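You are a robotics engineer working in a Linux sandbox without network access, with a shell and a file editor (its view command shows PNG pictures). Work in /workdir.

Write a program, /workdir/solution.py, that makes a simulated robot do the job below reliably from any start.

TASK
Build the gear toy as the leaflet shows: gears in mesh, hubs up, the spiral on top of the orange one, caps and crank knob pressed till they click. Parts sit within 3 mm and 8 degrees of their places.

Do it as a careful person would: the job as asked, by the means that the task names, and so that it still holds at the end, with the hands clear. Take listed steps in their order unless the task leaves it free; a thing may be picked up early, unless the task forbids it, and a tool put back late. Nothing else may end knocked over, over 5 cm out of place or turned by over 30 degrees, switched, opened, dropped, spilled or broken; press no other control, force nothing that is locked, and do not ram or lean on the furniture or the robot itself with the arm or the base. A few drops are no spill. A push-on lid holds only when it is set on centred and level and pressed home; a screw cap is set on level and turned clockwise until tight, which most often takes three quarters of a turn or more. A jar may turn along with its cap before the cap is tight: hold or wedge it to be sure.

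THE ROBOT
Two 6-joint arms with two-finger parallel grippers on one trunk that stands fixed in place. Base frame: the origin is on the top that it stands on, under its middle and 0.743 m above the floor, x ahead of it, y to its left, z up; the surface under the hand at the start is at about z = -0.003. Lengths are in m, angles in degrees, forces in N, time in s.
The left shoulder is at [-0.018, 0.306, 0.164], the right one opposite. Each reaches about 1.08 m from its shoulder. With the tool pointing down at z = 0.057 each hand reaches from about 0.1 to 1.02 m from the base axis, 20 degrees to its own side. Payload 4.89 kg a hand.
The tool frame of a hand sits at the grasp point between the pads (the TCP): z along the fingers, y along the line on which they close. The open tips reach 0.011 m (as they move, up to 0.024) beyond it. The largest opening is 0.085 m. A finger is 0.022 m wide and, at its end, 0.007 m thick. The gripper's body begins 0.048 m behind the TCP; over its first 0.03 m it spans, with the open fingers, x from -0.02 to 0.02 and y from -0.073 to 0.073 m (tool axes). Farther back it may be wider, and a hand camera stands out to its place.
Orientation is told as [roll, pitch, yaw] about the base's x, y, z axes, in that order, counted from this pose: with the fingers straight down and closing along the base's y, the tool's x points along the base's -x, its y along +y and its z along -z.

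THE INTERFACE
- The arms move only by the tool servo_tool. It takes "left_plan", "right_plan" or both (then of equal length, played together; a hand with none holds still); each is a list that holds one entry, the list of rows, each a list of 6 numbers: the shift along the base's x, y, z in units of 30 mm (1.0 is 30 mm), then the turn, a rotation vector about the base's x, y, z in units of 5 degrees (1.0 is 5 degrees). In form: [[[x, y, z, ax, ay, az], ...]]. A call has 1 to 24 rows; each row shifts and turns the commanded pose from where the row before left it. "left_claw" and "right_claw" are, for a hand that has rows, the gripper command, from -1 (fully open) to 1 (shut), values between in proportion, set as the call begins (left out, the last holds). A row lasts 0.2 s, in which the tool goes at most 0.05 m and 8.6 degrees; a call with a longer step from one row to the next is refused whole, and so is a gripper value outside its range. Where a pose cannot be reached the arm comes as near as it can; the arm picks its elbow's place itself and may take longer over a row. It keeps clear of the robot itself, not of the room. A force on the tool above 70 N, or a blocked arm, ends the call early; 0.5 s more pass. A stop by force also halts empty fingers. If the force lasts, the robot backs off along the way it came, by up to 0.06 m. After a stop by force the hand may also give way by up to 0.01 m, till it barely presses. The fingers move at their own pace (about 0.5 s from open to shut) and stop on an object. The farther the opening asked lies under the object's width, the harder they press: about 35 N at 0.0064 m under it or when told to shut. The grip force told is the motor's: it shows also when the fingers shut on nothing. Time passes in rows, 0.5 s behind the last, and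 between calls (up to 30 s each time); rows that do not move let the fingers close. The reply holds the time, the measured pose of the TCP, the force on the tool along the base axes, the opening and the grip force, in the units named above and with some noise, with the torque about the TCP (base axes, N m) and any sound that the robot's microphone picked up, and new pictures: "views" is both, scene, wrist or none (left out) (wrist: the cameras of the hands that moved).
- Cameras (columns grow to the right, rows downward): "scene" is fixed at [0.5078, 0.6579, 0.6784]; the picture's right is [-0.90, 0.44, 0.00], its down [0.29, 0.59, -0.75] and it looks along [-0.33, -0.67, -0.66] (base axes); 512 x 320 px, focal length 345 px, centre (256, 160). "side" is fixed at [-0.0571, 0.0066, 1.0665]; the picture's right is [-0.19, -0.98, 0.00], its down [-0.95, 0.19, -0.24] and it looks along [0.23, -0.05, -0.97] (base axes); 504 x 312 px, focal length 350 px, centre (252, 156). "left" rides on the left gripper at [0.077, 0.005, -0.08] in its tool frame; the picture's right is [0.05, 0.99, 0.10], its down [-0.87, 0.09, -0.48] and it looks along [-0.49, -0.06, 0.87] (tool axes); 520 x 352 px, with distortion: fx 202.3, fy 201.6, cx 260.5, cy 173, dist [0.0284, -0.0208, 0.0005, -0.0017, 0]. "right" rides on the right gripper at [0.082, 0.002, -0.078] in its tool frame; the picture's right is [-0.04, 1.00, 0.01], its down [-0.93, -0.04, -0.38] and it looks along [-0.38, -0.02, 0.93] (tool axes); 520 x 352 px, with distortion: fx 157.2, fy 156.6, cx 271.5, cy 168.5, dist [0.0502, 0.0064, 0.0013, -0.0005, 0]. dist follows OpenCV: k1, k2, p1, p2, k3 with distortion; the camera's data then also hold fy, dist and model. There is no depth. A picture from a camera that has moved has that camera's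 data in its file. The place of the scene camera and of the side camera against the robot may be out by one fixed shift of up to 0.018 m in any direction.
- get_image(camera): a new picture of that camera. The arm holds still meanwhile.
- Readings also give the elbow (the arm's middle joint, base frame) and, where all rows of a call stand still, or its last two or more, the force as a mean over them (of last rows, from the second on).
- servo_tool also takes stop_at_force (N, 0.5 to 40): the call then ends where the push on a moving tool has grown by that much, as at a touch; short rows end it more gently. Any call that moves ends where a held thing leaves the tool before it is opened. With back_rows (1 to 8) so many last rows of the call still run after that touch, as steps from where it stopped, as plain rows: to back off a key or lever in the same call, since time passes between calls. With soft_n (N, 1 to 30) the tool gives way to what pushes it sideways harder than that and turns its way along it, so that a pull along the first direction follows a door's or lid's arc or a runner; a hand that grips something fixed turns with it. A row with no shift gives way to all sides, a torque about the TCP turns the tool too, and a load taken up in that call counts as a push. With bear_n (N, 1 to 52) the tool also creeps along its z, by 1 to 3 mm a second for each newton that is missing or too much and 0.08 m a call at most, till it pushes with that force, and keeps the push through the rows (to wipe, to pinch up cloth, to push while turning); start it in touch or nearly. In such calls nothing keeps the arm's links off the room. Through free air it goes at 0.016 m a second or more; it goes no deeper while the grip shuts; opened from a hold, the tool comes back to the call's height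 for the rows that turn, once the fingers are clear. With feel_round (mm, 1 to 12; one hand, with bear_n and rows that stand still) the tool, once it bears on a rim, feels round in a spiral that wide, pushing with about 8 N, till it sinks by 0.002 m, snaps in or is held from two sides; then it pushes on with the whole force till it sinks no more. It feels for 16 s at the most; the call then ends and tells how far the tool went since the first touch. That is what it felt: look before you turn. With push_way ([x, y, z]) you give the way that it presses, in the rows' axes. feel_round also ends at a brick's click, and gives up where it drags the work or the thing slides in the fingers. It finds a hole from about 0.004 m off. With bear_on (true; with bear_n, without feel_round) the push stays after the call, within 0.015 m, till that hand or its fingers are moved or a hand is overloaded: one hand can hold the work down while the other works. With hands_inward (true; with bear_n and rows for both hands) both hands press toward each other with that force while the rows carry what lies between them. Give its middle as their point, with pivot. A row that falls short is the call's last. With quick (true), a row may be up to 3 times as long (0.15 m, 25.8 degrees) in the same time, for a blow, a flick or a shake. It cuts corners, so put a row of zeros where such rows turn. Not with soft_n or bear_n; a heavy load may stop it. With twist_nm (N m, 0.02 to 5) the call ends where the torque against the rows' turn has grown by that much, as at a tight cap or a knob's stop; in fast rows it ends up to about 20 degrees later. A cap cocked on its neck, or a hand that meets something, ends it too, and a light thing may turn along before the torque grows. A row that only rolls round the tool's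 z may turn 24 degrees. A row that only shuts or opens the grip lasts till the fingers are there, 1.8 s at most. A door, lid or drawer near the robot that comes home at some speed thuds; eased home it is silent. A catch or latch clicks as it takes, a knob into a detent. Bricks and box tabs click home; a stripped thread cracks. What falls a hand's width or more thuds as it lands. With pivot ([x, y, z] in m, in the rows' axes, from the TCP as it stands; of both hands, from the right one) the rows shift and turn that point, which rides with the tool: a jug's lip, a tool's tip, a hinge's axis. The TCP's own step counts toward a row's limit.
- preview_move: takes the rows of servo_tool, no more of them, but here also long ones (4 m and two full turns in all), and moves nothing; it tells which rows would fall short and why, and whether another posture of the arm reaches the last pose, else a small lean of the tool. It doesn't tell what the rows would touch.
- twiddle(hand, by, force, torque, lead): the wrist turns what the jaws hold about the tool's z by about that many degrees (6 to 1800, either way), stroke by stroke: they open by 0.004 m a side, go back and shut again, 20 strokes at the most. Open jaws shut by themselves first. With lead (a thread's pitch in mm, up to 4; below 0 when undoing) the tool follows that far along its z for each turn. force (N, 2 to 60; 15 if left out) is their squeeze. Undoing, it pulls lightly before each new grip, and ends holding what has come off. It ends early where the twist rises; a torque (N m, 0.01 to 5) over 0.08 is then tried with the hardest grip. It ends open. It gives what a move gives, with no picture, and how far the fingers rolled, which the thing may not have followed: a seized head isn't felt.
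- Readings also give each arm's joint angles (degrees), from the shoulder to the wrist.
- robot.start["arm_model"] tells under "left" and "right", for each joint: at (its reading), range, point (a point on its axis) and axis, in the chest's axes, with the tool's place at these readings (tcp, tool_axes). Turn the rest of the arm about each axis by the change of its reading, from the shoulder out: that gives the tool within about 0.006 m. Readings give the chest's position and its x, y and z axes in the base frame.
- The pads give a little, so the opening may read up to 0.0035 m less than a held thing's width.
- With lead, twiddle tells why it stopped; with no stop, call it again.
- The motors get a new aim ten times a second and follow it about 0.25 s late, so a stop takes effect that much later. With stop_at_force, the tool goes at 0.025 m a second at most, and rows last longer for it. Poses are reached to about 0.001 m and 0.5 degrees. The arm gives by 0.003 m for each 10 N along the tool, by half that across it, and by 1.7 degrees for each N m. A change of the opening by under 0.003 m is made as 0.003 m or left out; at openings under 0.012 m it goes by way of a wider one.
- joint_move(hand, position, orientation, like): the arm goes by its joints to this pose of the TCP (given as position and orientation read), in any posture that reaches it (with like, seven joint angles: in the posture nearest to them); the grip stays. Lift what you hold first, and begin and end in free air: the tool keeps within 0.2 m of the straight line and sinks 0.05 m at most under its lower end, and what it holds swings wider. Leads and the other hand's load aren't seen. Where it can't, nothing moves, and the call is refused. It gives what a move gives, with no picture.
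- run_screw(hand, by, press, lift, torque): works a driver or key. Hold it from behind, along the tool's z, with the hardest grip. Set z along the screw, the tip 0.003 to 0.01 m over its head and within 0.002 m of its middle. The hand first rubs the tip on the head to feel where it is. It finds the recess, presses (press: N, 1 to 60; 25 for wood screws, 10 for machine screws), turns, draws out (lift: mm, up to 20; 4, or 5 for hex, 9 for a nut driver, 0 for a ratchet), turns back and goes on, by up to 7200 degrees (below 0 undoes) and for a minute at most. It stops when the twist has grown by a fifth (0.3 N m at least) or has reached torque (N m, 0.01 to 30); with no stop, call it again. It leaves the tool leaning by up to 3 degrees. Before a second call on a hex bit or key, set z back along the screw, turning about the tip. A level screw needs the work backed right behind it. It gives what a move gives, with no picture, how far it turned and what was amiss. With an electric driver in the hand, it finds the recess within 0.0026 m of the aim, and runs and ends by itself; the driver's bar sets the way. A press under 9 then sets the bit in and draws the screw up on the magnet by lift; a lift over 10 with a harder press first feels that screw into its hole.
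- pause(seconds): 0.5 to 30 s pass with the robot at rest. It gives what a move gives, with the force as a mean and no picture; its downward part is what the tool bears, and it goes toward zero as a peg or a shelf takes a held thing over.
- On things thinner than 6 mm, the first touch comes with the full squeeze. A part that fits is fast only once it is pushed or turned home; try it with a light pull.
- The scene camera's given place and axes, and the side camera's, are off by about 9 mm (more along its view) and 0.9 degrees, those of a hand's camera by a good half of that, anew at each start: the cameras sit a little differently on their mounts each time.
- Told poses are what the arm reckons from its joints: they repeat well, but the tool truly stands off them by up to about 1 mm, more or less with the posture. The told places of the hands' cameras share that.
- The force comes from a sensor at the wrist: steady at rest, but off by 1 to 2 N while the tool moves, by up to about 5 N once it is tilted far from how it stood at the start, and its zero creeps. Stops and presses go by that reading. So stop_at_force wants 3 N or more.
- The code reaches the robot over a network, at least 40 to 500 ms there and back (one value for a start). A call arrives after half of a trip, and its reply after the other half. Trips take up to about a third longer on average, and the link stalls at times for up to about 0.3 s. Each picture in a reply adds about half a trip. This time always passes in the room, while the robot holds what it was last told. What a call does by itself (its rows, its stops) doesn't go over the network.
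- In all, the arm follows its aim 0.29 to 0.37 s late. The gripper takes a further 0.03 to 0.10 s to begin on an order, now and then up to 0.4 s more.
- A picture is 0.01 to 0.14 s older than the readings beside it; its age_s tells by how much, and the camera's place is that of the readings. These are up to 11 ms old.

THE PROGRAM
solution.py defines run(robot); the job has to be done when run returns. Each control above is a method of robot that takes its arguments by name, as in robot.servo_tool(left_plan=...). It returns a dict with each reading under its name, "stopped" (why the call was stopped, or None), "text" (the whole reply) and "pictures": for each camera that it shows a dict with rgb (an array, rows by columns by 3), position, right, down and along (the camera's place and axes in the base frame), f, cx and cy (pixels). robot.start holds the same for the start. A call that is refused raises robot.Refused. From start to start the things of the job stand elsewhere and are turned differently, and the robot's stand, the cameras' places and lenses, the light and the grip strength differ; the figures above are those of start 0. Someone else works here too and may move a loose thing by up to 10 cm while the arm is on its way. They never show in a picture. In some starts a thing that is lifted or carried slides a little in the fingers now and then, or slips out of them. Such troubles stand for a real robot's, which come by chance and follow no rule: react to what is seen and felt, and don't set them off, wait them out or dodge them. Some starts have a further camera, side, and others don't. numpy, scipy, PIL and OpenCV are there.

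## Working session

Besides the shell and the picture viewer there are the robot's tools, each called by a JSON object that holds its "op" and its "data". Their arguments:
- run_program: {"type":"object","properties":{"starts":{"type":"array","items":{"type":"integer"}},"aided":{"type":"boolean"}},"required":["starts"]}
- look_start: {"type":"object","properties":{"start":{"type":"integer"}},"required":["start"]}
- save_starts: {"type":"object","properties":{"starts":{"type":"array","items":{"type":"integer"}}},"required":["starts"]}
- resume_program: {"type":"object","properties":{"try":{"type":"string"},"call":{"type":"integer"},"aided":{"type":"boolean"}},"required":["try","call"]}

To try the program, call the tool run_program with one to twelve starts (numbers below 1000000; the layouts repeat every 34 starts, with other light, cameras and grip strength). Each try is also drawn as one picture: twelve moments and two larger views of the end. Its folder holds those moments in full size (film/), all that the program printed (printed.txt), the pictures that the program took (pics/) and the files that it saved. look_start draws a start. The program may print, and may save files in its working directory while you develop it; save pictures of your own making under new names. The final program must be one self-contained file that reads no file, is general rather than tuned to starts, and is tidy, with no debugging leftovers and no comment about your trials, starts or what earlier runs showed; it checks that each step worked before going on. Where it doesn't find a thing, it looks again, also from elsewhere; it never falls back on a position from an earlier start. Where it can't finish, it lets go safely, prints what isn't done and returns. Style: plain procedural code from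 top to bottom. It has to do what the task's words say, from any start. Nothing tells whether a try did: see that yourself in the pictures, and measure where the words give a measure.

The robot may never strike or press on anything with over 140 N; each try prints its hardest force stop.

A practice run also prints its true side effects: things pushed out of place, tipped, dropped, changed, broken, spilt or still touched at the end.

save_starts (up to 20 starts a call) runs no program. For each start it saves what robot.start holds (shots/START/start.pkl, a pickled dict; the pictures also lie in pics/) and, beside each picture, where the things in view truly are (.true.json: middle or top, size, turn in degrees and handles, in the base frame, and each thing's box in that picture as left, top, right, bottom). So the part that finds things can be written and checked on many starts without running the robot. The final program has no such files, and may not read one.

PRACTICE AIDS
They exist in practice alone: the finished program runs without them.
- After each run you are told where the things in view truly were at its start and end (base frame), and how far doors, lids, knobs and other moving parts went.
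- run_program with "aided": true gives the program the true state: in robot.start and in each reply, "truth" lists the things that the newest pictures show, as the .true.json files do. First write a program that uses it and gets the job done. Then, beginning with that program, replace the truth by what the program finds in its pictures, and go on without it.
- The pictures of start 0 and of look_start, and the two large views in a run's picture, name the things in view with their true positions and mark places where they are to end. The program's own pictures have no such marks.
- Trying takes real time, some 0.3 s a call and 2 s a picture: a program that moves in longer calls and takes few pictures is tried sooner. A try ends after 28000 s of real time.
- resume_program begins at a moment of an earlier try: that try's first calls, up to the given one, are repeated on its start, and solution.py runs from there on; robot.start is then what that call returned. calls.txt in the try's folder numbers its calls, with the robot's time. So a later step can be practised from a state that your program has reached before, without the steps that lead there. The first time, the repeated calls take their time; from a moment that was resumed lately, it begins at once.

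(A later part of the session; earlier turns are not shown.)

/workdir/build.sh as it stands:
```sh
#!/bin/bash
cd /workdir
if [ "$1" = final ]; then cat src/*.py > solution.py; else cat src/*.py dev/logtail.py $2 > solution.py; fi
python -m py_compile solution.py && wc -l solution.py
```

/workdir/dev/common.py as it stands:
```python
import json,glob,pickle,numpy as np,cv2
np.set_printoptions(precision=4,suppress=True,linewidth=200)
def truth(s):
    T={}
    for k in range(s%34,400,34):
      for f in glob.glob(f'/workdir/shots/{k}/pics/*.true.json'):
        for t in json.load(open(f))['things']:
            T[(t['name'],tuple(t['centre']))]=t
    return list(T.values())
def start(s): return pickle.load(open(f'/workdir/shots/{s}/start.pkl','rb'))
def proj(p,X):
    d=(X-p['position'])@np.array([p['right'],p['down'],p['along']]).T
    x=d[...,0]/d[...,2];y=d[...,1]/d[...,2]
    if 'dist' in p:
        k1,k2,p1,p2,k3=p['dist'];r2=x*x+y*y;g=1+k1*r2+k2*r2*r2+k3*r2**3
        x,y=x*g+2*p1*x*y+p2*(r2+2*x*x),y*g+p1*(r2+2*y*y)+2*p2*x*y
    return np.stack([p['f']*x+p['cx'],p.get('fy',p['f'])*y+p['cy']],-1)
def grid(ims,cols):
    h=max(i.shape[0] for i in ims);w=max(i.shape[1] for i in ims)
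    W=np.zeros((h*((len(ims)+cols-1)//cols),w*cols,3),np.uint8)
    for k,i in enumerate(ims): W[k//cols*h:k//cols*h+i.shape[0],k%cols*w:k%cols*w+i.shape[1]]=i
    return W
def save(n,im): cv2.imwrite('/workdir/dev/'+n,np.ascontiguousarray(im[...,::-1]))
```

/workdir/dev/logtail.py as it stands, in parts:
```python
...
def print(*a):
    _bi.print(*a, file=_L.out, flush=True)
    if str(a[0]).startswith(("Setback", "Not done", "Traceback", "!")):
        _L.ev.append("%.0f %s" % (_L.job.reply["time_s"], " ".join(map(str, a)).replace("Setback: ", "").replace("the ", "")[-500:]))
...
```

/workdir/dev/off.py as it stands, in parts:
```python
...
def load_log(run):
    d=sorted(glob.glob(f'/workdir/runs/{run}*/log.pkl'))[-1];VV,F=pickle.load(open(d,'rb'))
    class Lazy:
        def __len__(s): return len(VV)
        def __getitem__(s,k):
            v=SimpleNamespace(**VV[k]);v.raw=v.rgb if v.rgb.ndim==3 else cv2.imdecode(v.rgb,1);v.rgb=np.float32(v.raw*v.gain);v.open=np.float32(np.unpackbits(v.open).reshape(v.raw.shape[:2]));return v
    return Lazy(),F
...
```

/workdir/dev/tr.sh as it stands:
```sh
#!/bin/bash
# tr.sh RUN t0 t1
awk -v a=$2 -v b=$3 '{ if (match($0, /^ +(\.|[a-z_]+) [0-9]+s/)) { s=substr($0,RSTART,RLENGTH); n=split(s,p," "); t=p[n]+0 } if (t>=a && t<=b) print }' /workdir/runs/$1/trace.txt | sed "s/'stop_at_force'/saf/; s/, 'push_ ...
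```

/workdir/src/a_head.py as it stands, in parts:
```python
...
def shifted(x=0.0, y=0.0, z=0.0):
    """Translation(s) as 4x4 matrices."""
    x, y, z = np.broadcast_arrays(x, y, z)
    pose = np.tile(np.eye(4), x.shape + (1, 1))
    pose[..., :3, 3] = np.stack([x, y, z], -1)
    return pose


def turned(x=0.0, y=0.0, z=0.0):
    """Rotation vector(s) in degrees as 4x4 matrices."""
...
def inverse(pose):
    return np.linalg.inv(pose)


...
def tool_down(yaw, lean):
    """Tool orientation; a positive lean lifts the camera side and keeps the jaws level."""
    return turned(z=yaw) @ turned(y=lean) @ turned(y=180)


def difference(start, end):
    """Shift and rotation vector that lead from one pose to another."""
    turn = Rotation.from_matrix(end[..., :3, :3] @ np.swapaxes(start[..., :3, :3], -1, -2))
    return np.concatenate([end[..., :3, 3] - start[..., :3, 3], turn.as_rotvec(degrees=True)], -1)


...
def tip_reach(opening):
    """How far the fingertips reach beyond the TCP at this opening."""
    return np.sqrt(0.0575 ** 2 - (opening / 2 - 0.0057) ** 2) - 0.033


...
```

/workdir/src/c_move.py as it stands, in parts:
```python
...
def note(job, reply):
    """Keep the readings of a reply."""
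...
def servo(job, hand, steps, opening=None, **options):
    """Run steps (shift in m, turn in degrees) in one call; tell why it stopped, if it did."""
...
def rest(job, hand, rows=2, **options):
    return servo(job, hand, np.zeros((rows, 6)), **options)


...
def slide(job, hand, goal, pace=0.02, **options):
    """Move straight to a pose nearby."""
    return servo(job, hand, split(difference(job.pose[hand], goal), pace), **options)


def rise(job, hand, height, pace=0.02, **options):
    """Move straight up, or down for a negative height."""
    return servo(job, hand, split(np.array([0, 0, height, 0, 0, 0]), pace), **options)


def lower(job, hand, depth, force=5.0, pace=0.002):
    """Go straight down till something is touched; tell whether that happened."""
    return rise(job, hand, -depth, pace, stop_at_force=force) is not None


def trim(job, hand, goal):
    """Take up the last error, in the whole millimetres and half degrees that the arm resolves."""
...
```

{"op": "resume_program", "data": {"try": "014_start33", "call": 339}}

```text
start 33: the program ran to its end; ended at 713 s after 53 calls; force stops 0; side effects: gear knob is still touched; picture: runs/016_start33/film.png
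truly, at the start (base frame, m): gear board middle [0.329, -0.037, 0.019], turned -87.0 degrees; red gear middle [0.413, -0.341, 0.001], turned -31.0 degrees; yellow gear middle [0.241, -0.31, 0.001], turned 100.0 degrees; blue gear middle [0.241, 0.243, 0.001], turned 129.0 degrees; orange gear middle [0.464, -0.074, 0.001], turned -104.0 degrees; green gear middle [0.431, 0.392, 0.001], turned -113.0 degrees; spiral disc middle [0.231, -0.416, -0.005], turned 163.0 degrees; axle cap middle [0.03, 0.126, -0.002], turned 161.0 degrees; axle cap middle [0.317, 0.343, -0.002], turned 177.0 degrees; axle cap middle [0.355, -0.211, -0.002], turned -137.0 degrees; axle cap middle [0.426, 0.314, -0.002], turned 127.0 degrees; axle cap middle [0.382, 0.165, -0.002], turned -41.0 degrees; crank knob middle [0.083, -0.09, -0.001], turned -121.0 degrees; gear toy leaflet middle [0.602, 0.0, 0.133], turned -83.0 degrees
truly, at the end (base frame, m): gear board middle [0.33, -0.037, 0.019], turned -86.0 degrees; red gear middle [0.319, 0.044, 0.02], turned -88.0 degrees; yellow gear middle [0.358, -0.014, 0.02], turned 97.0 degrees; blue gear middle [0.314, -0.056, 0.02], turned 113.0 degrees; orange gear middle [0.353, -0.097, 0.02], turned -163.0 degrees; green gear middle [0.322, -0.133, 0.02], turned 115.0 degrees; spiral disc middle [0.353, -0.097, 0.034], turned 90.0 degrees; axle cap middle [0.322, -0.133, 0.037], turned -168.0 degrees; axle cap middle [0.353, -0.097, 0.046], turned 147.0 degrees; axle cap middle [0.358, -0.014, 0.037], turned 169.0 degrees; axle cap middle [0.319, 0.045, 0.037], turned 88.0 degrees; axle cap middle [0.314, -0.056, 0.037], turned -72.0 degrees; crank knob middle [0.322, 0.017, 0.043], turned -145.0 degrees; gear toy leaflet middle [0.602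, 0.0, 0.133], turned -83.0 degrees
[0.2 0.1] [ 0.  -0.4 -5.9] [-1.8  2.6 10.9] 0
[0.9 0. ] [ 0.8 -0.2 -5.9] [-0.7  2.2  8.6] 0
[0.8 0.9] [ 0.9  0.6 -5.4] [-0.9  1.4  8.2] 0
[-0.4  0.8] [-0.2  0.5 -6.2] [-1.2  2.6 11.2] 0
[-1.3  0.7] [-1.3  0.2 -6.1] [-1.2  1.7 11.3] 0
[-1.3  0.6] [-1.7  0.5 -5.8] [-0.8 -0.1  9.2] 0
[-1.6 -1. ] [-1.5 -1.4 -5.6] [-0.8  1.8  7.9] 0
[ 0.5 -1.2] [ 0.5 -1.4 -5.2] [-1.2  1.9  9.3] 0
[ 0.5 -1.2] [ 0.4 -1.7 -5.1] [-1.4  0.3 10.9] 0
[ 1.7 -0.1] [ 1.4 -0.1 -5.9] [-1.6  1.8  8.5] 0
[0.6 1.7] [ 0.3  1.7 -5. ] [-0.5  1.6  9.6] 0
[-2.1 -0.1] [-2.  -0.5 -4.8] [-0.8  1.8  9.2] 0
[ 0.  -2.1] [-0.3 -2.4 -5.3] [-1.1  2.6 12.3] 0
[2.8 2.9] [ 2.7  2.4 -5. ] [-1.3  2.5 12.3] 0
```

```bash
cd /workdir; cat > dev/x_knob.py <<'E'

def run(robot):
    job = SimpleNamespace(robot=robot, pose={}, width={}, held=None, clicked=False)
    note(job, robot.start)
    h = "left"
    P0 = job.pose[h]; F0 = np.array(job.reply[h + "_ft_force"]); T0 = np.array(job.reply[h + "_ft_torque"])
    def show(tag):
        _bi.print(tag, (difference(P0, job.pose[h]) * _MM), job.reply[h + "_ft_force"] - F0, int(job.clicked), [(t["centre"][2], t["tilt"]) for t in job.reply.get("truth") or [] if "knob" in t["name"]], (job.reply["stopped"] or "")[:60])
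    lower(job, h, 0.012, 5)
    for f in (10, 18):
        for a in (8, -16, 16, -8):
            if job.clicked: break
            pv = [0.3206 - job.pose[h][0, 3], 0.0148 - job.pose[h][1, 3], 0]
            servo(job, h, [[0, 0, 0, 0, 0, np.sign(a)]] * abs(a), bear_n=f, push_way=[0, 0, -1], pivot=pv, views="wrist"); show((f, a))
    for a in ((1, 0), (-1, 0), (0, 1), (0, -1)):
        if job.clicked: break
        pv = list(np.array([0.3206, 0.0148, 0.018]) - job.pose[h][:3, 3])
        servo(job, h, [[0, 0, 0, *a, 0]] * 3 + [[0] * 6] * 3, bear_n=12, push_way=[0, 0, -1], pivot=pv, views="wrist"); show(a)
        servo(job, h, [[0, 0, 0, -a[0], -a[1], 0]] * 3, bear_n=12, push_way=[0, 0, -1], pivot=pv)
E
./build.sh dev dev/x_knob.py
```

```text
1642 solution.py
```

{"op": "resume_program", "data": {"try": "014_start33", "call": 339, "aided": true}}

```text
start 33: the program ran to its end; ended at 662 s after 17 calls; force stops 0; side effects: gear knob is still touched; picture: runs/017_start33/film.png
truly, at the start (base frame, m): gear board middle [0.329, -0.037, 0.019], turned -87.0 degrees; red gear middle [0.413, -0.341, 0.001], turned -31.0 degrees; yellow gear middle [0.241, -0.31, 0.001], turned 100.0 degrees; blue gear middle [0.241, 0.243, 0.001], turned 129.0 degrees; orange gear middle [0.464, -0.074, 0.001], turned -104.0 degrees; green gear middle [0.431, 0.392, 0.001], turned -113.0 degrees; spiral disc middle [0.231, -0.416, -0.005], turned 163.0 degrees; axle cap middle [0.03, 0.126, -0.002], turned 161.0 degrees; axle cap middle [0.317, 0.343, -0.002], turned 177.0 degrees; axle cap middle [0.355, -0.211, -0.002], turned -137.0 degrees; axle cap middle [0.426, 0.314, -0.002], turned 127.0 degrees; axle cap middle [0.382, 0.165, -0.002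], turned -41.0 degrees; crank knob middle [0.083, -0.09, -0.001], turned -121.0 degrees; gear toy leaflet middle [0.602, 0.0, 0.133], turned -83.0 degrees
truly, at the end (base frame, m): gear board middle [0.33, -0.036, 0.019], turned -86.0 degrees; red gear middle [0.319, 0.045, 0.02], turned -87.0 degrees; yellow gear middle [0.358, -0.013, 0.02], turned 95.0 degrees; blue gear middle [0.314, -0.056, 0.02], turned 113.0 degrees; orange gear middle [0.353, -0.097, 0.02], turned -163.0 degrees; green gear middle [0.321, -0.132, 0.02], turned 115.0 degrees; spiral disc middle [0.353, -0.096, 0.034], turned 90.0 degrees; axle cap middle [0.322, -0.132, 0.037], turned -168.0 degrees; axle cap middle [0.353, -0.097, 0.046], turned 147.0 degrees; axle cap middle [0.358, -0.014, 0.037], turned 169.0 degrees; axle cap middle [0.319, 0.045, 0.037], turned 88.0 degrees; axle cap middle [0.314, -0.056, 0.037], turned -72.0 degrees; crank knob middle [0.32, 0.014, 0.033], turned -146.0 degrees; gear toy leaflet middle [0.602, 0.0, 0.133], turned -83.0 degrees
(10, 8) [ 1.8  -2.5  -6.    0.29 -0.16  7.85] [0.1 2.5 9.7] 0 [(0.037, 0)] 
(10, -16) [-1.5   2.   -6.5   0.25 -0.43 -8.1 ] [ 1.9 -0.7  8.5] 0 [(0.037, 1)] 
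(10, 16) [ 1.8  -2.7  -6.9   0.21 -0.47  7.95] [-1.1 -0.4  9.3] 0 [(0.037, 1)] 
(10, -8) [ 0.   -0.5  -6.6   0.12 -0.28  0.02] [ 1.7 -0.4  7.9] 0 [(0.037, 0)] 
(18, 8) [ 1.7  -3.   -7.5   0.27 -0.55  7.75] [-2.4  2.  18. ] 0 [(0.036, 1)] 
(18, -16) [-1.4   1.3  -8.1   0.3  -0.75 -7.65] [ 0.8  0.7 16.1] 0 [(0.035, 1)] 
(18, 16) [ 1.7  -3.2  -8.5   0.19 -0.75  7.72] [-0.3  1.1 14.7] 0 [(0.035, 1)] 
(18, -8) [ 0.3  -1.1  -9.    0.28 -0.41  0.2 ] [-1.4  2.  14.6] 0 [(0.034, 1)] 
(1, 0) [ 0.1  -2.4  -9.6   2.94 -0.71 -0.23] [ 1.7 -1.5 10. ] 0 [(0.034, 3)] 
(-1, 0) [ 0.4   0.7  -8.9  -2.67 -0.31 -0.23] [-0.2  0.  11.9] 0 [(0.034, 2)] 
(0, 1) [ 1.7  -1.   -8.8   0.26  2.21  0.06] [ 0.3 -0.5 11.3] 0 [(0.034, 2)] 
(0, -1) [ -1.3   -1.1  -10.6    0.39  -3.15  -0.07] [-0.3  0.3 10.6] 0 [(0.033, 3)]
```

```bash
cd /workdir/dev; python3 - <<E
from off import *
for r in ('012_start19','012_start24','014_start0'):
    V,F=load_log(r);k=len(V)-1 if r[2]=='2' else 123
    print(r,[(t['name'][:6],t['centre'],t['yaw'],t['tilt'],t['foot_top_z']) for t in V[k].truth if t['name'][:3] in('red','cra')])
E
cd ..; cat > dev/x_knob.py <<'E'

def run(robot):
    job = SimpleNamespace(robot=robot, pose={}, width={}, held=None, clicked=False)
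    note(job, robot.start)
    h = "left"
    P0 = job.pose[h]; F0 = np.array(job.reply[h + "_ft_force"])
    def show(tag):
        _bi.print(tag, (difference(P0, job.pose[h]) * _MM)[:3], job.reply[h + "_ft_force"] - F0, int(job.clicked), [(t["centre"][2], t["yaw"]) for t in job.reply.get("truth") or [] if "knob" in t["name"]])
    C = shifted(0.3208, 0.015)
    for a in (-40, -32, -24, -16, -8, 0, 8, 16, 24):
        P1 = shifted(-0.0002, 0.0003, -0.002) @ C @ turned(z=a) @ inverse(C) @ P0
        rise(job, h, 0.03)
        slide(job, h, shifted(z=0.03) @ P1, 0.01)
        if slide(job, h, P1, 0.005, stop_at_force=5): show("hit"); continue
        trim(job, h, P1)
        servo(job, h, [[0, 0, -0.001, 0, 0, 0]] * 8 + [[0] * 6] * 2, views="wrist"); show(a)
        if job.clicked: break
        rise(job, h, 0.009, 0.002)
E
./build.sh dev dev/x_knob.py
```

```text
012_start19 [('red ge', [0.274, 0.171, 0.024], -89.0, 0, [0.014, 0.035]), ('crank ', [0.274, 0.138, 0.037], -137.0, 0, [0.017, 0.058])]
012_start24 [('red ge', [0.308, 0.119, 0.025], -88.0, 0, [0.014, 0.035]), ('crank ', [0.31, 0.087, 0.041], -138.0, 2, [0.021, 0.062])]
014_start0 [('red ge', [0.215, 0.136, 0.027], -96.0, 0, [0.017, 0.038]), ('crank ', [0.211, 0.103, 0.052], -107.0, 2, [0.031, 0.073])]
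1641 solution.py
```

{"op": "resume_program", "data": {"try": "014_start33", "call": 339, "aided": true}}

```text
start 33: the program ran to its end; ended at 717 s after 55 calls; force stops 0; side effects: gear knob is still touched; picture: runs/018_start33/film.png
truly, at the start (base frame, m): gear board middle [0.329, -0.037, 0.019], turned -87.0 degrees; red gear middle [0.413, -0.341, 0.001], turned -31.0 degrees; yellow gear middle [0.241, -0.31, 0.001], turned 100.0 degrees; blue gear middle [0.241, 0.243, 0.001], turned 129.0 degrees; orange gear middle [0.464, -0.074, 0.001], turned -104.0 degrees; green gear middle [0.431, 0.392, 0.001], turned -113.0 degrees; spiral disc middle [0.231, -0.416, -0.005], turned 163.0 degrees; axle cap middle [0.03, 0.126, -0.002], turned 161.0 degrees; axle cap middle [0.317, 0.343, -0.002], turned 177.0 degrees; axle cap middle [0.355, -0.211, -0.002], turned -137.0 degrees; axle cap middle [0.426, 0.314, -0.002], turned 127.0 degrees; axle cap middle [0.382, 0.165, -0.002], turned -41.0 degrees; crank knob middle [0.083, -0.09, -0.001], turned -121.0 degrees; gear toy leaflet middle [0.602, 0.0, 0.133], turned -83.0 degrees
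truly, at the end (base frame, m): gear board middle [0.329, -0.036, 0.019], turned -86.0 degrees; red gear middle [0.318, 0.045, 0.02], turned -87.0 degrees; yellow gear middle [0.358, -0.013, 0.02], turned 95.0 degrees; blue gear middle [0.313, -0.055, 0.02], turned 113.0 degrees; orange gear middle [0.353, -0.096, 0.02], turned -163.0 degrees; green gear middle [0.321, -0.132, 0.02], turned 115.0 degrees; spiral disc middle [0.353, -0.096, 0.034], turned 90.0 degrees; axle cap middle [0.322, -0.131, 0.037], turned -168.0 degrees; axle cap middle [0.353, -0.096, 0.046], turned 147.0 degrees; axle cap middle [0.357, -0.013, 0.037], turned 169.0 degrees; axle cap middle [0.318, 0.046, 0.037], turned 88.0 degrees; axle cap middle [0.313, -0.055, 0.037], turned -72.0 degrees; crank knob middle [0.32, 0.014, 0.043], turned -121.0 degrees; gear toy leaflet middle [0.602, 0.0, 0.133], turned -83.0 degrees
-40 [-4.2 14.  -5.9] [-0.6 -1.2 10.3] 0 [(0.037, 174.0)]
-32 [-4.3 10.8 -6.1] [-0.2  0.8 10.4] 0 [(0.037, -178.0)]
-24 [-3.1  8.5 -6.1] [-0.5  1.3 11. ] 0 [(0.037, -170.0)]
-16 [-2.7  5.  -6.2] [-1.   1.8 11. ] 0 [(0.037, -162.0)]
-8 [-1.6  2.  -6.3] [-0.4  3.1 12.4] 0 [(0.037, -154.0)]
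0 [-0.1  0.1 -6.2] [-1.3  2.5 10.8] 0 [(0.037, -146.0)]
8 [ 1.1 -2.4 -6.1] [-0.7  3.  13.3] 0 [(0.037, -138.0)]
16 [ 3.1 -4.7 -6.4] [-1.1  3.2 14.3] 0 [(0.037, -130.0)]
24 [ 5.6 -6.5 -6.4] [ 0.1  3.  12.8] 0 [(0.037, -121.0)]
```

```bash
cd /workdir; cat > dev/x_knob.py <<'E'

def run(robot):
    job = SimpleNamespace(robot=robot, pose={}, width={}, held=None, clicked=False)
    note(job, robot.start)
    h = "left"
    P0 = job.pose[h]; F0 = np.array(job.reply[h + "_ft_force"])
    def show(tag):
        _bi.print(tag, job.reply["time_s"], (difference(P0, job.pose[h]) * _MM)[:3], job.reply[h + "_ft_force"] - F0, int(job.clicked), (job.reply["stopped"] or "")[:50])
    for a in np.arange(-3, 3.1, 0.5):
        P1 = shifted(-0.002, -0.001, -0.002) @ shifted(*P0[:3, 3]) @ turned(z=a) @ shifted(*-P0[:3, 3]) @ P0
        trim(job, h, P1)
        servo(job, h, [[0, 0, -0.001, 0, 0, 0]] * 5 + [[0.0005, 0.0003, 0, 0, 0, 0]] * 7 + [[-0.0005, -0.0003, 0, 0, 0, 0]] * 3 + [[0] * 6] * 2); show(a)
        rise(job, h, 0.005, 0.002)
    for r in (1, 2):
        trim(job, h, shifted(-0.0002, 0.0003, -0.002) @ P0)
        rest(job, h, 4, bear_n=20, feel_round=r, push_way=[0, 0, -1]); show(r)
        if job.clicked: break
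        rise(job, h, 0.009, 0.002)
E
./build.sh dev dev/x_knob.py
```

```text
1641 solution.py
```

{"op": "resume_program", "data": {"try": "014_start33", "call": 339}}

```text
start 33: the program ran to its end; ended at 759 s after 52 calls; force stops 0; side effects: gear knob is still touched; picture: runs/019_start33/film.png
truly, at the start (base frame, m): gear board middle [0.329, -0.037, 0.019], turned -87.0 degrees; red gear middle [0.413, -0.341, 0.001], turned -31.0 degrees; yellow gear middle [0.241, -0.31, 0.001], turned 100.0 degrees; blue gear middle [0.241, 0.243, 0.001], turned 129.0 degrees; orange gear middle [0.464, -0.074, 0.001], turned -104.0 degrees; green gear middle [0.431, 0.392, 0.001], turned -113.0 degrees; spiral disc middle [0.231, -0.416, -0.005], turned 163.0 degrees; axle cap middle [0.03, 0.126, -0.002], turned 161.0 degrees; axle cap middle [0.317, 0.343, -0.002], turned 177.0 degrees; axle cap middle [0.355, -0.211, -0.002], turned -137.0 degrees; axle cap middle [0.426, 0.314, -0.002], turned 127.0 degrees; axle cap middle [0.382, 0.165, -0.002], turned -41.0 degrees; crank knob middle [0.083, -0.09, -0.001], turned -121.0 degrees; gear toy leaflet middle [0.602, 0.0, 0.133], turned -83.0 degrees
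truly, at the end (base frame, m): gear board middle [0.341, -0.033, 0.019], turned -88.0 degrees; red gear middle [0.333, 0.049, 0.02], turned -91.0 degrees; yellow gear middle [0.37, -0.011, 0.02], turned 92.0 degrees; blue gear middle [0.324, -0.052, 0.02], turned 111.0 degrees; orange gear middle [0.362, -0.094, 0.02], turned -165.0 degrees; green gear middle [0.329, -0.129, 0.02], turned 112.0 degrees; spiral disc middle [0.362, -0.094, 0.034], turned 87.0 degrees; axle cap middle [0.329, -0.129, 0.037], turned -171.0 degrees; axle cap middle [0.362, -0.094, 0.046], turned 145.0 degrees; axle cap middle [0.37, -0.011, 0.037], turned 167.0 degrees; axle cap middle [0.333, 0.049, 0.037], turned 85.0 degrees; axle cap middle [0.324, -0.052, 0.037], turned -74.0 degrees; crank knob middle [0.321, 0.017, 0.044], turned -146.0 degrees; gear toy leaflet middle [0.602, 0.0, 0.133], turned -83.0 degrees
-3.0 625.5 [ 0.  -0.3 -4.8] [-0.3 -0.6  9.4] 0 
-2.5 632.4 [ 0.2  0.5 -5. ] [2.  1.5 6.7] 0 
-2.0 639.2 [ 0.  -0.2 -5. ] [1.4 0.8 6.6] 0 
-1.5 648.5 [ 0.1 -0.2 -4.8] [1.  0.3 3.4] 0 
-1.0 656.6 [ 0.  -0.2 -4.8] [-0.6  1.1  6.3] 0 
-0.5 663.5 [ 0.4 -0.1 -4.8] [1.7 1.1 5.7] 0 
0.0 671.6 [ 0.2  0.3 -5.1] [-0.1  1.3  6. ] 0 
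0.5 678.5 [ 0.3  0.2 -4.8] [-0.3  1.7  6.3] 0 
1.0 685.3 [-0.4  0.1 -4.8] [-1.   0.8  6. ] 0 
1.5 692.2 [-0.2 -0.5 -4.9] [ 0.  -1.8  5. ] 0 
2.0 699.1 [ 0.  -0.5 -5. ] [-0.6 -1.   7.9] 0 
2.5 705.9 [ 0.  -0.9 -4.9] [1.4 0.6 6.2] 0 
3.0 712.8 [ 0.1  0.1 -4.8] [-0.6  1.4  6.7] 0 
1 735.5 [-0.1  0.7 -4.9] [-2.6  0.3  8.5] 0 
2 757.4 [ 0.7  1.8 -5.2] [-3.7  0.8  9.2] 0
```

```bash
cd /workdir; cat > dev/x_knob.py <<'E'

def run(robot):
    job = SimpleNamespace(robot=robot, pose={}, width={}, held=None, clicked=False)
    note(job, robot.start)
    h = "left"
    P0 = job.pose[h]; F0 = np.array(job.reply[h + "_ft_force"])
    def show(tag):
        _bi.print(tag, job.reply["time_s"], (difference(P0, job.pose[h]) * _MM), job.reply[h + "_ft_force"] - F0, int(job.clicked), [(t["centre"], t["tilt"]) for t in job.reply.get("truth") or [] if "knob" in t["name"]], (job.reply["stopped"] or "")[:60])
    lower(job, h, 0.012, 5)
    a = np.radians(np.arange(17) * 45)
    T = np.r_[[[0, 0]], 3 * np.c_[np.cos(a), np.sin(a)], [[0, 0]] * 2]
    steps = np.c_[np.zeros((len(T) - 1, 3)), np.diff(T, axis=0), np.zeros(len(T) - 1)]
    pv = list(np.array([0.3206, 0.0148, 0.018]) - job.pose[h][:3, 3])
    servo(job, h, steps, bear_n=12, push_way=[0, 0, -1], pivot=pv, views="wrist"); show("rock")
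    if job.clicked: return
    rise(job, h, 0.003, 0.002)
    rest(job, h, 3, opening=0.022); rise(job, h, 0.08, views="wrist"); show("free")
    P0 = shifted(0.3205, 0.0142, 0.019 + 0.0313) @ tool_down(30, 0) @ shifted(z=-tip_reach(0))
    slide(job, h, shifted(z=0.06) @ P0, opening=0); slide(job, h, shifted(z=0.02) @ P0); trim(job, h, shifted(z=0.02) @ P0); F0 = np.array(job.reply[h + "_ft_force"])
    lower(job, h, 0.03, 4); show("touch")
    for f in (10, 20, 30, 40, 50, 50):
        if not job.clicked: rest(job, h, 8, bear_n=f, views="wrist"); show(f)
    rise(job, h, 0.05, views="wrist"); show("end")
E
./build.sh dev dev/x_knob.py
```

```text
1646 solution.py
```

{"op": "resume_program", "data": {"try": "014_start33", "call": 339, "aided": true}}

```text
start 33: the program ran to its end; ended at 651 s after 14 calls; force stops 0; side effects: none; picture: runs/020_start33/film.png
truly, at the start (base frame, m): gear board middle [0.329, -0.037, 0.019], turned -87.0 degrees; red gear middle [0.413, -0.341, 0.001], turned -31.0 degrees; yellow gear middle [0.241, -0.31, 0.001], turned 100.0 degrees; blue gear middle [0.241, 0.243, 0.001], turned 129.0 degrees; orange gear middle [0.464, -0.074, 0.001], turned -104.0 degrees; green gear middle [0.431, 0.392, 0.001], turned -113.0 degrees; spiral disc middle [0.231, -0.416, -0.005], turned 163.0 degrees; axle cap middle [0.03, 0.126, -0.002], turned 161.0 degrees; axle cap middle [0.317, 0.343, -0.002], turned 177.0 degrees; axle cap middle [0.355, -0.211, -0.002], turned -137.0 degrees; axle cap middle [0.426, 0.314, -0.002], turned 127.0 degrees; axle cap middle [0.382, 0.165, -0.002], turned -41.0 degrees; crank knob middle [0.083, -0.09, -0.001], turned -121.0 degrees; gear toy leaflet middle [0.602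, 0.0, 0.133], turned -83.0 degrees
truly, at the end (base frame, m): gear board middle [0.33, -0.036, 0.019], turned -86.0 degrees; red gear middle [0.318, 0.045, 0.02], turned -87.0 degrees; yellow gear middle [0.358, -0.013, 0.02], turned 95.0 degrees; blue gear middle [0.314, -0.055, 0.02], turned 113.0 degrees; orange gear middle [0.353, -0.097, 0.02], turned -163.0 degrees; green gear middle [0.321, -0.132, 0.02], turned 115.0 degrees; spiral disc middle [0.353, -0.096, 0.034], turned 90.0 degrees; axle cap middle [0.322, -0.132, 0.037], turned -168.0 degrees; axle cap middle [0.353, -0.097, 0.046], turned 147.0 degrees; axle cap middle [0.358, -0.013, 0.037], turned 169.0 degrees; axle cap middle [0.319, 0.045, 0.037], turned 88.0 degrees; axle cap middle [0.314, -0.056, 0.037], turned -72.0 degrees; crank knob middle [0.32, 0.014, 0.032], turned -147.0 degrees; gear toy leaflet middle [0.602, 0.0, 0.133], turned -83.0 degrees
rock 626.4 [ 0.1  -0.6  -7.3   0.44 -0.55 -0.92] [-2.1  1.4 11. ] 0 [([0.32, 0.014, 0.036], 1)] 
free 630.9 [-0.6   0.4  71.2   0.05  0.04 -0.92] [0.5 0.5 0.5] 0 [([0.32, 0.014, 0.036], 0)] 
touch 639.0 [ 0.   -0.3   4.58 -0.09 -0.05 -0.1 ] [ 0.1 -0.2  1.3] 0 [([0.32, 0.014, 0.036], 1)] stopped in row 10 (left hand): the force on the tool changed
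10 641.4 [ 0.2  -0.2   4.48 -0.21 -0.24 -0.1 ] [ 0.3 -0.2  8.3] 0 [([0.32, 0.014, 0.036], 1)] 
20 643.9 [ 1.2  -1.    4.18  0.    0.   -0.1 ] [-0.5 -0.1 20.4] 0 [([0.32, 0.014, 0.036], 3)] 
30 646.4 [ 1.6  -1.4   2.88 -0.17 -0.1  -0.1 ] [-0.3 -0.1 29.8] 0 [([0.321, 0.014, 0.035], 4)] 
40 648.9 [ 1.6  -1.2  -0.32 -0.17 -0.1  -0.1 ] [-2.5  2.4 39.4] 1 [([0.321, 0.014, 0.032], 4)] 
end 650.5 [-0.4   0.3  34.18  0.21  0.24 -0.1 ] [0.3 0.2 0.2] 1 [([0.32, 0.014, 0.032], 1)]
```

```bash
cd /workdir; dev/tr.sh 014_start25 438 476 | grep -v "measure_toy"; echo;  dev/tr.sh 014_start0 466 488 | grep -v "measure_toy"; echo; dev/tr.sh 014_start2 95 141 | grep -v "measure_toy\|find_parts"; W=900 dev/tr.sh 014_start25 90 125 | grep "calibrate 1\|find_parts"
```

```text
 . 450s r {saf: 5.0} [ 435. -359.4 17.6] F [0.4, 0.4, -0.4] w 0.0313 
 . 451s r [ 435. -359.4 17.8] F [0.2, 0.4, 0.0] w 0.0207 
 fit#104 measure_in_hand v60 [-0.32 1.17 0. 0. 0. 0.09] q0.69 [0.69]
 fit#105 measure_in_hand v60 [ 2.14 0.18 -3.43 -0.18 -1.03 -0.03] q0.93 [0.93]
! off cap [ 2. -0. -4.] 1 0
 measure_in_hand 455s (cpu 0.1) err [ 2.1 -0. -4.4] tilt 1 true 0
 carry_over 460s (cpu 0.1) (52, 1)
 fit#106 measure_in_hand v61 [-0.07 0.25 0. -0. -0. -0.03] q0.96 [0.96]
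 fit#107 measure_in_hand v61 [ 0.52 0.85 -1.02 0.22 -0.17 0.06] q0.99 [0.99]
! off cap [ 1. 1. -4.] 0 1
 measure_in_hand 461s (cpu 0.1) err [ 0.6 1.2 -4.4] tilt 0 true 1
 . 465s r {saf: 6} [265.8 64.4 74.4] F [0.1, 0.2, 0.8] w 0.0207 
 fit#110 measure_in_hand v62 [-0.23 -0.19 0. -0. 0. 0.06] q0.78 [0.78]
 fit#111 measure_in_hand v62 [-0.87 -1.14 1.25 -0.14 0.11 -0.12] q0.83 [0.83]
! off cap [-0. 2. -4.] 0 1
 measure_in_hand 466s (cpu 0.1) err [-0. 2.1 -3.7] tilt 0 true 1
 . 470s r {saf: 5} [266.9 64.8 60.2] F [1.2, 0.6, 5.0] w 0.0207 
 feel_home 470s (cpu 0.0) [ 1.14 0.38 -1.29 0.21 -0.29 0.03]
 . 472s r {'bear_n': 15} [266.7 65. 59.3] F [-2.7, 0.4, 15.5] w 0.0207 heard: snap

 . 482s l {saf: 5.0} [75.2 42. 26. ] F [-0.8, -0.7, 0.3] w 0.0315 
 . 484s l [75.2 42.1 26.1] F [-0.7, -0.2, 0.3] w 0.0203 
 fit#143 measure_in_hand v75 [0. 0. 0. 0. 0. 0.] q0.00 [0.]
 fit#144 measure_in_hand v75 [ 0. 0. 0. 0. 0. -0.] q0.00 [0.]
Setback: the cap of orange has shifted in the fingers

 calibrate 120s (cpu 3.3) ([335.4, 26.8, 13.6, -90.8, 0.0], (0.9908), [array([ 2.25, 4.76, -4.71, 0.3 , -0.35, 0.05]), array([ 6.01, 0.87, -6.68, -0.21, -0.58, 0.07])], [320.0, -566.0, 0.0, 2.4, 0.0], [508.5, 116.6, -3.0, -89.1, 0
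 plan_transfer 120s (cpu 0.5) ('red', ('left', (-60, 30), 3.9, -5.0, [330.8, 113.4, 13.6, -90.8, 0.0]))
 fit#8 measure_again v22 [-0.3 0.6 0.04 0. 0. 0.02] q0.47 [0.54 0.41 0.1 0.29]
 fit#9 measure_again v23 [-0.37 0.02 0.01 0. 0. -0.17] q0.43 [0.48 0.4 0.13 0.17]
 . 140s l {saf: 5.0} [192.5 327.9 38.7] F [1.5, 1.6, -1.1] w 0.0365 row 7: touch
Setback: the fingers met something on the way to the red
```

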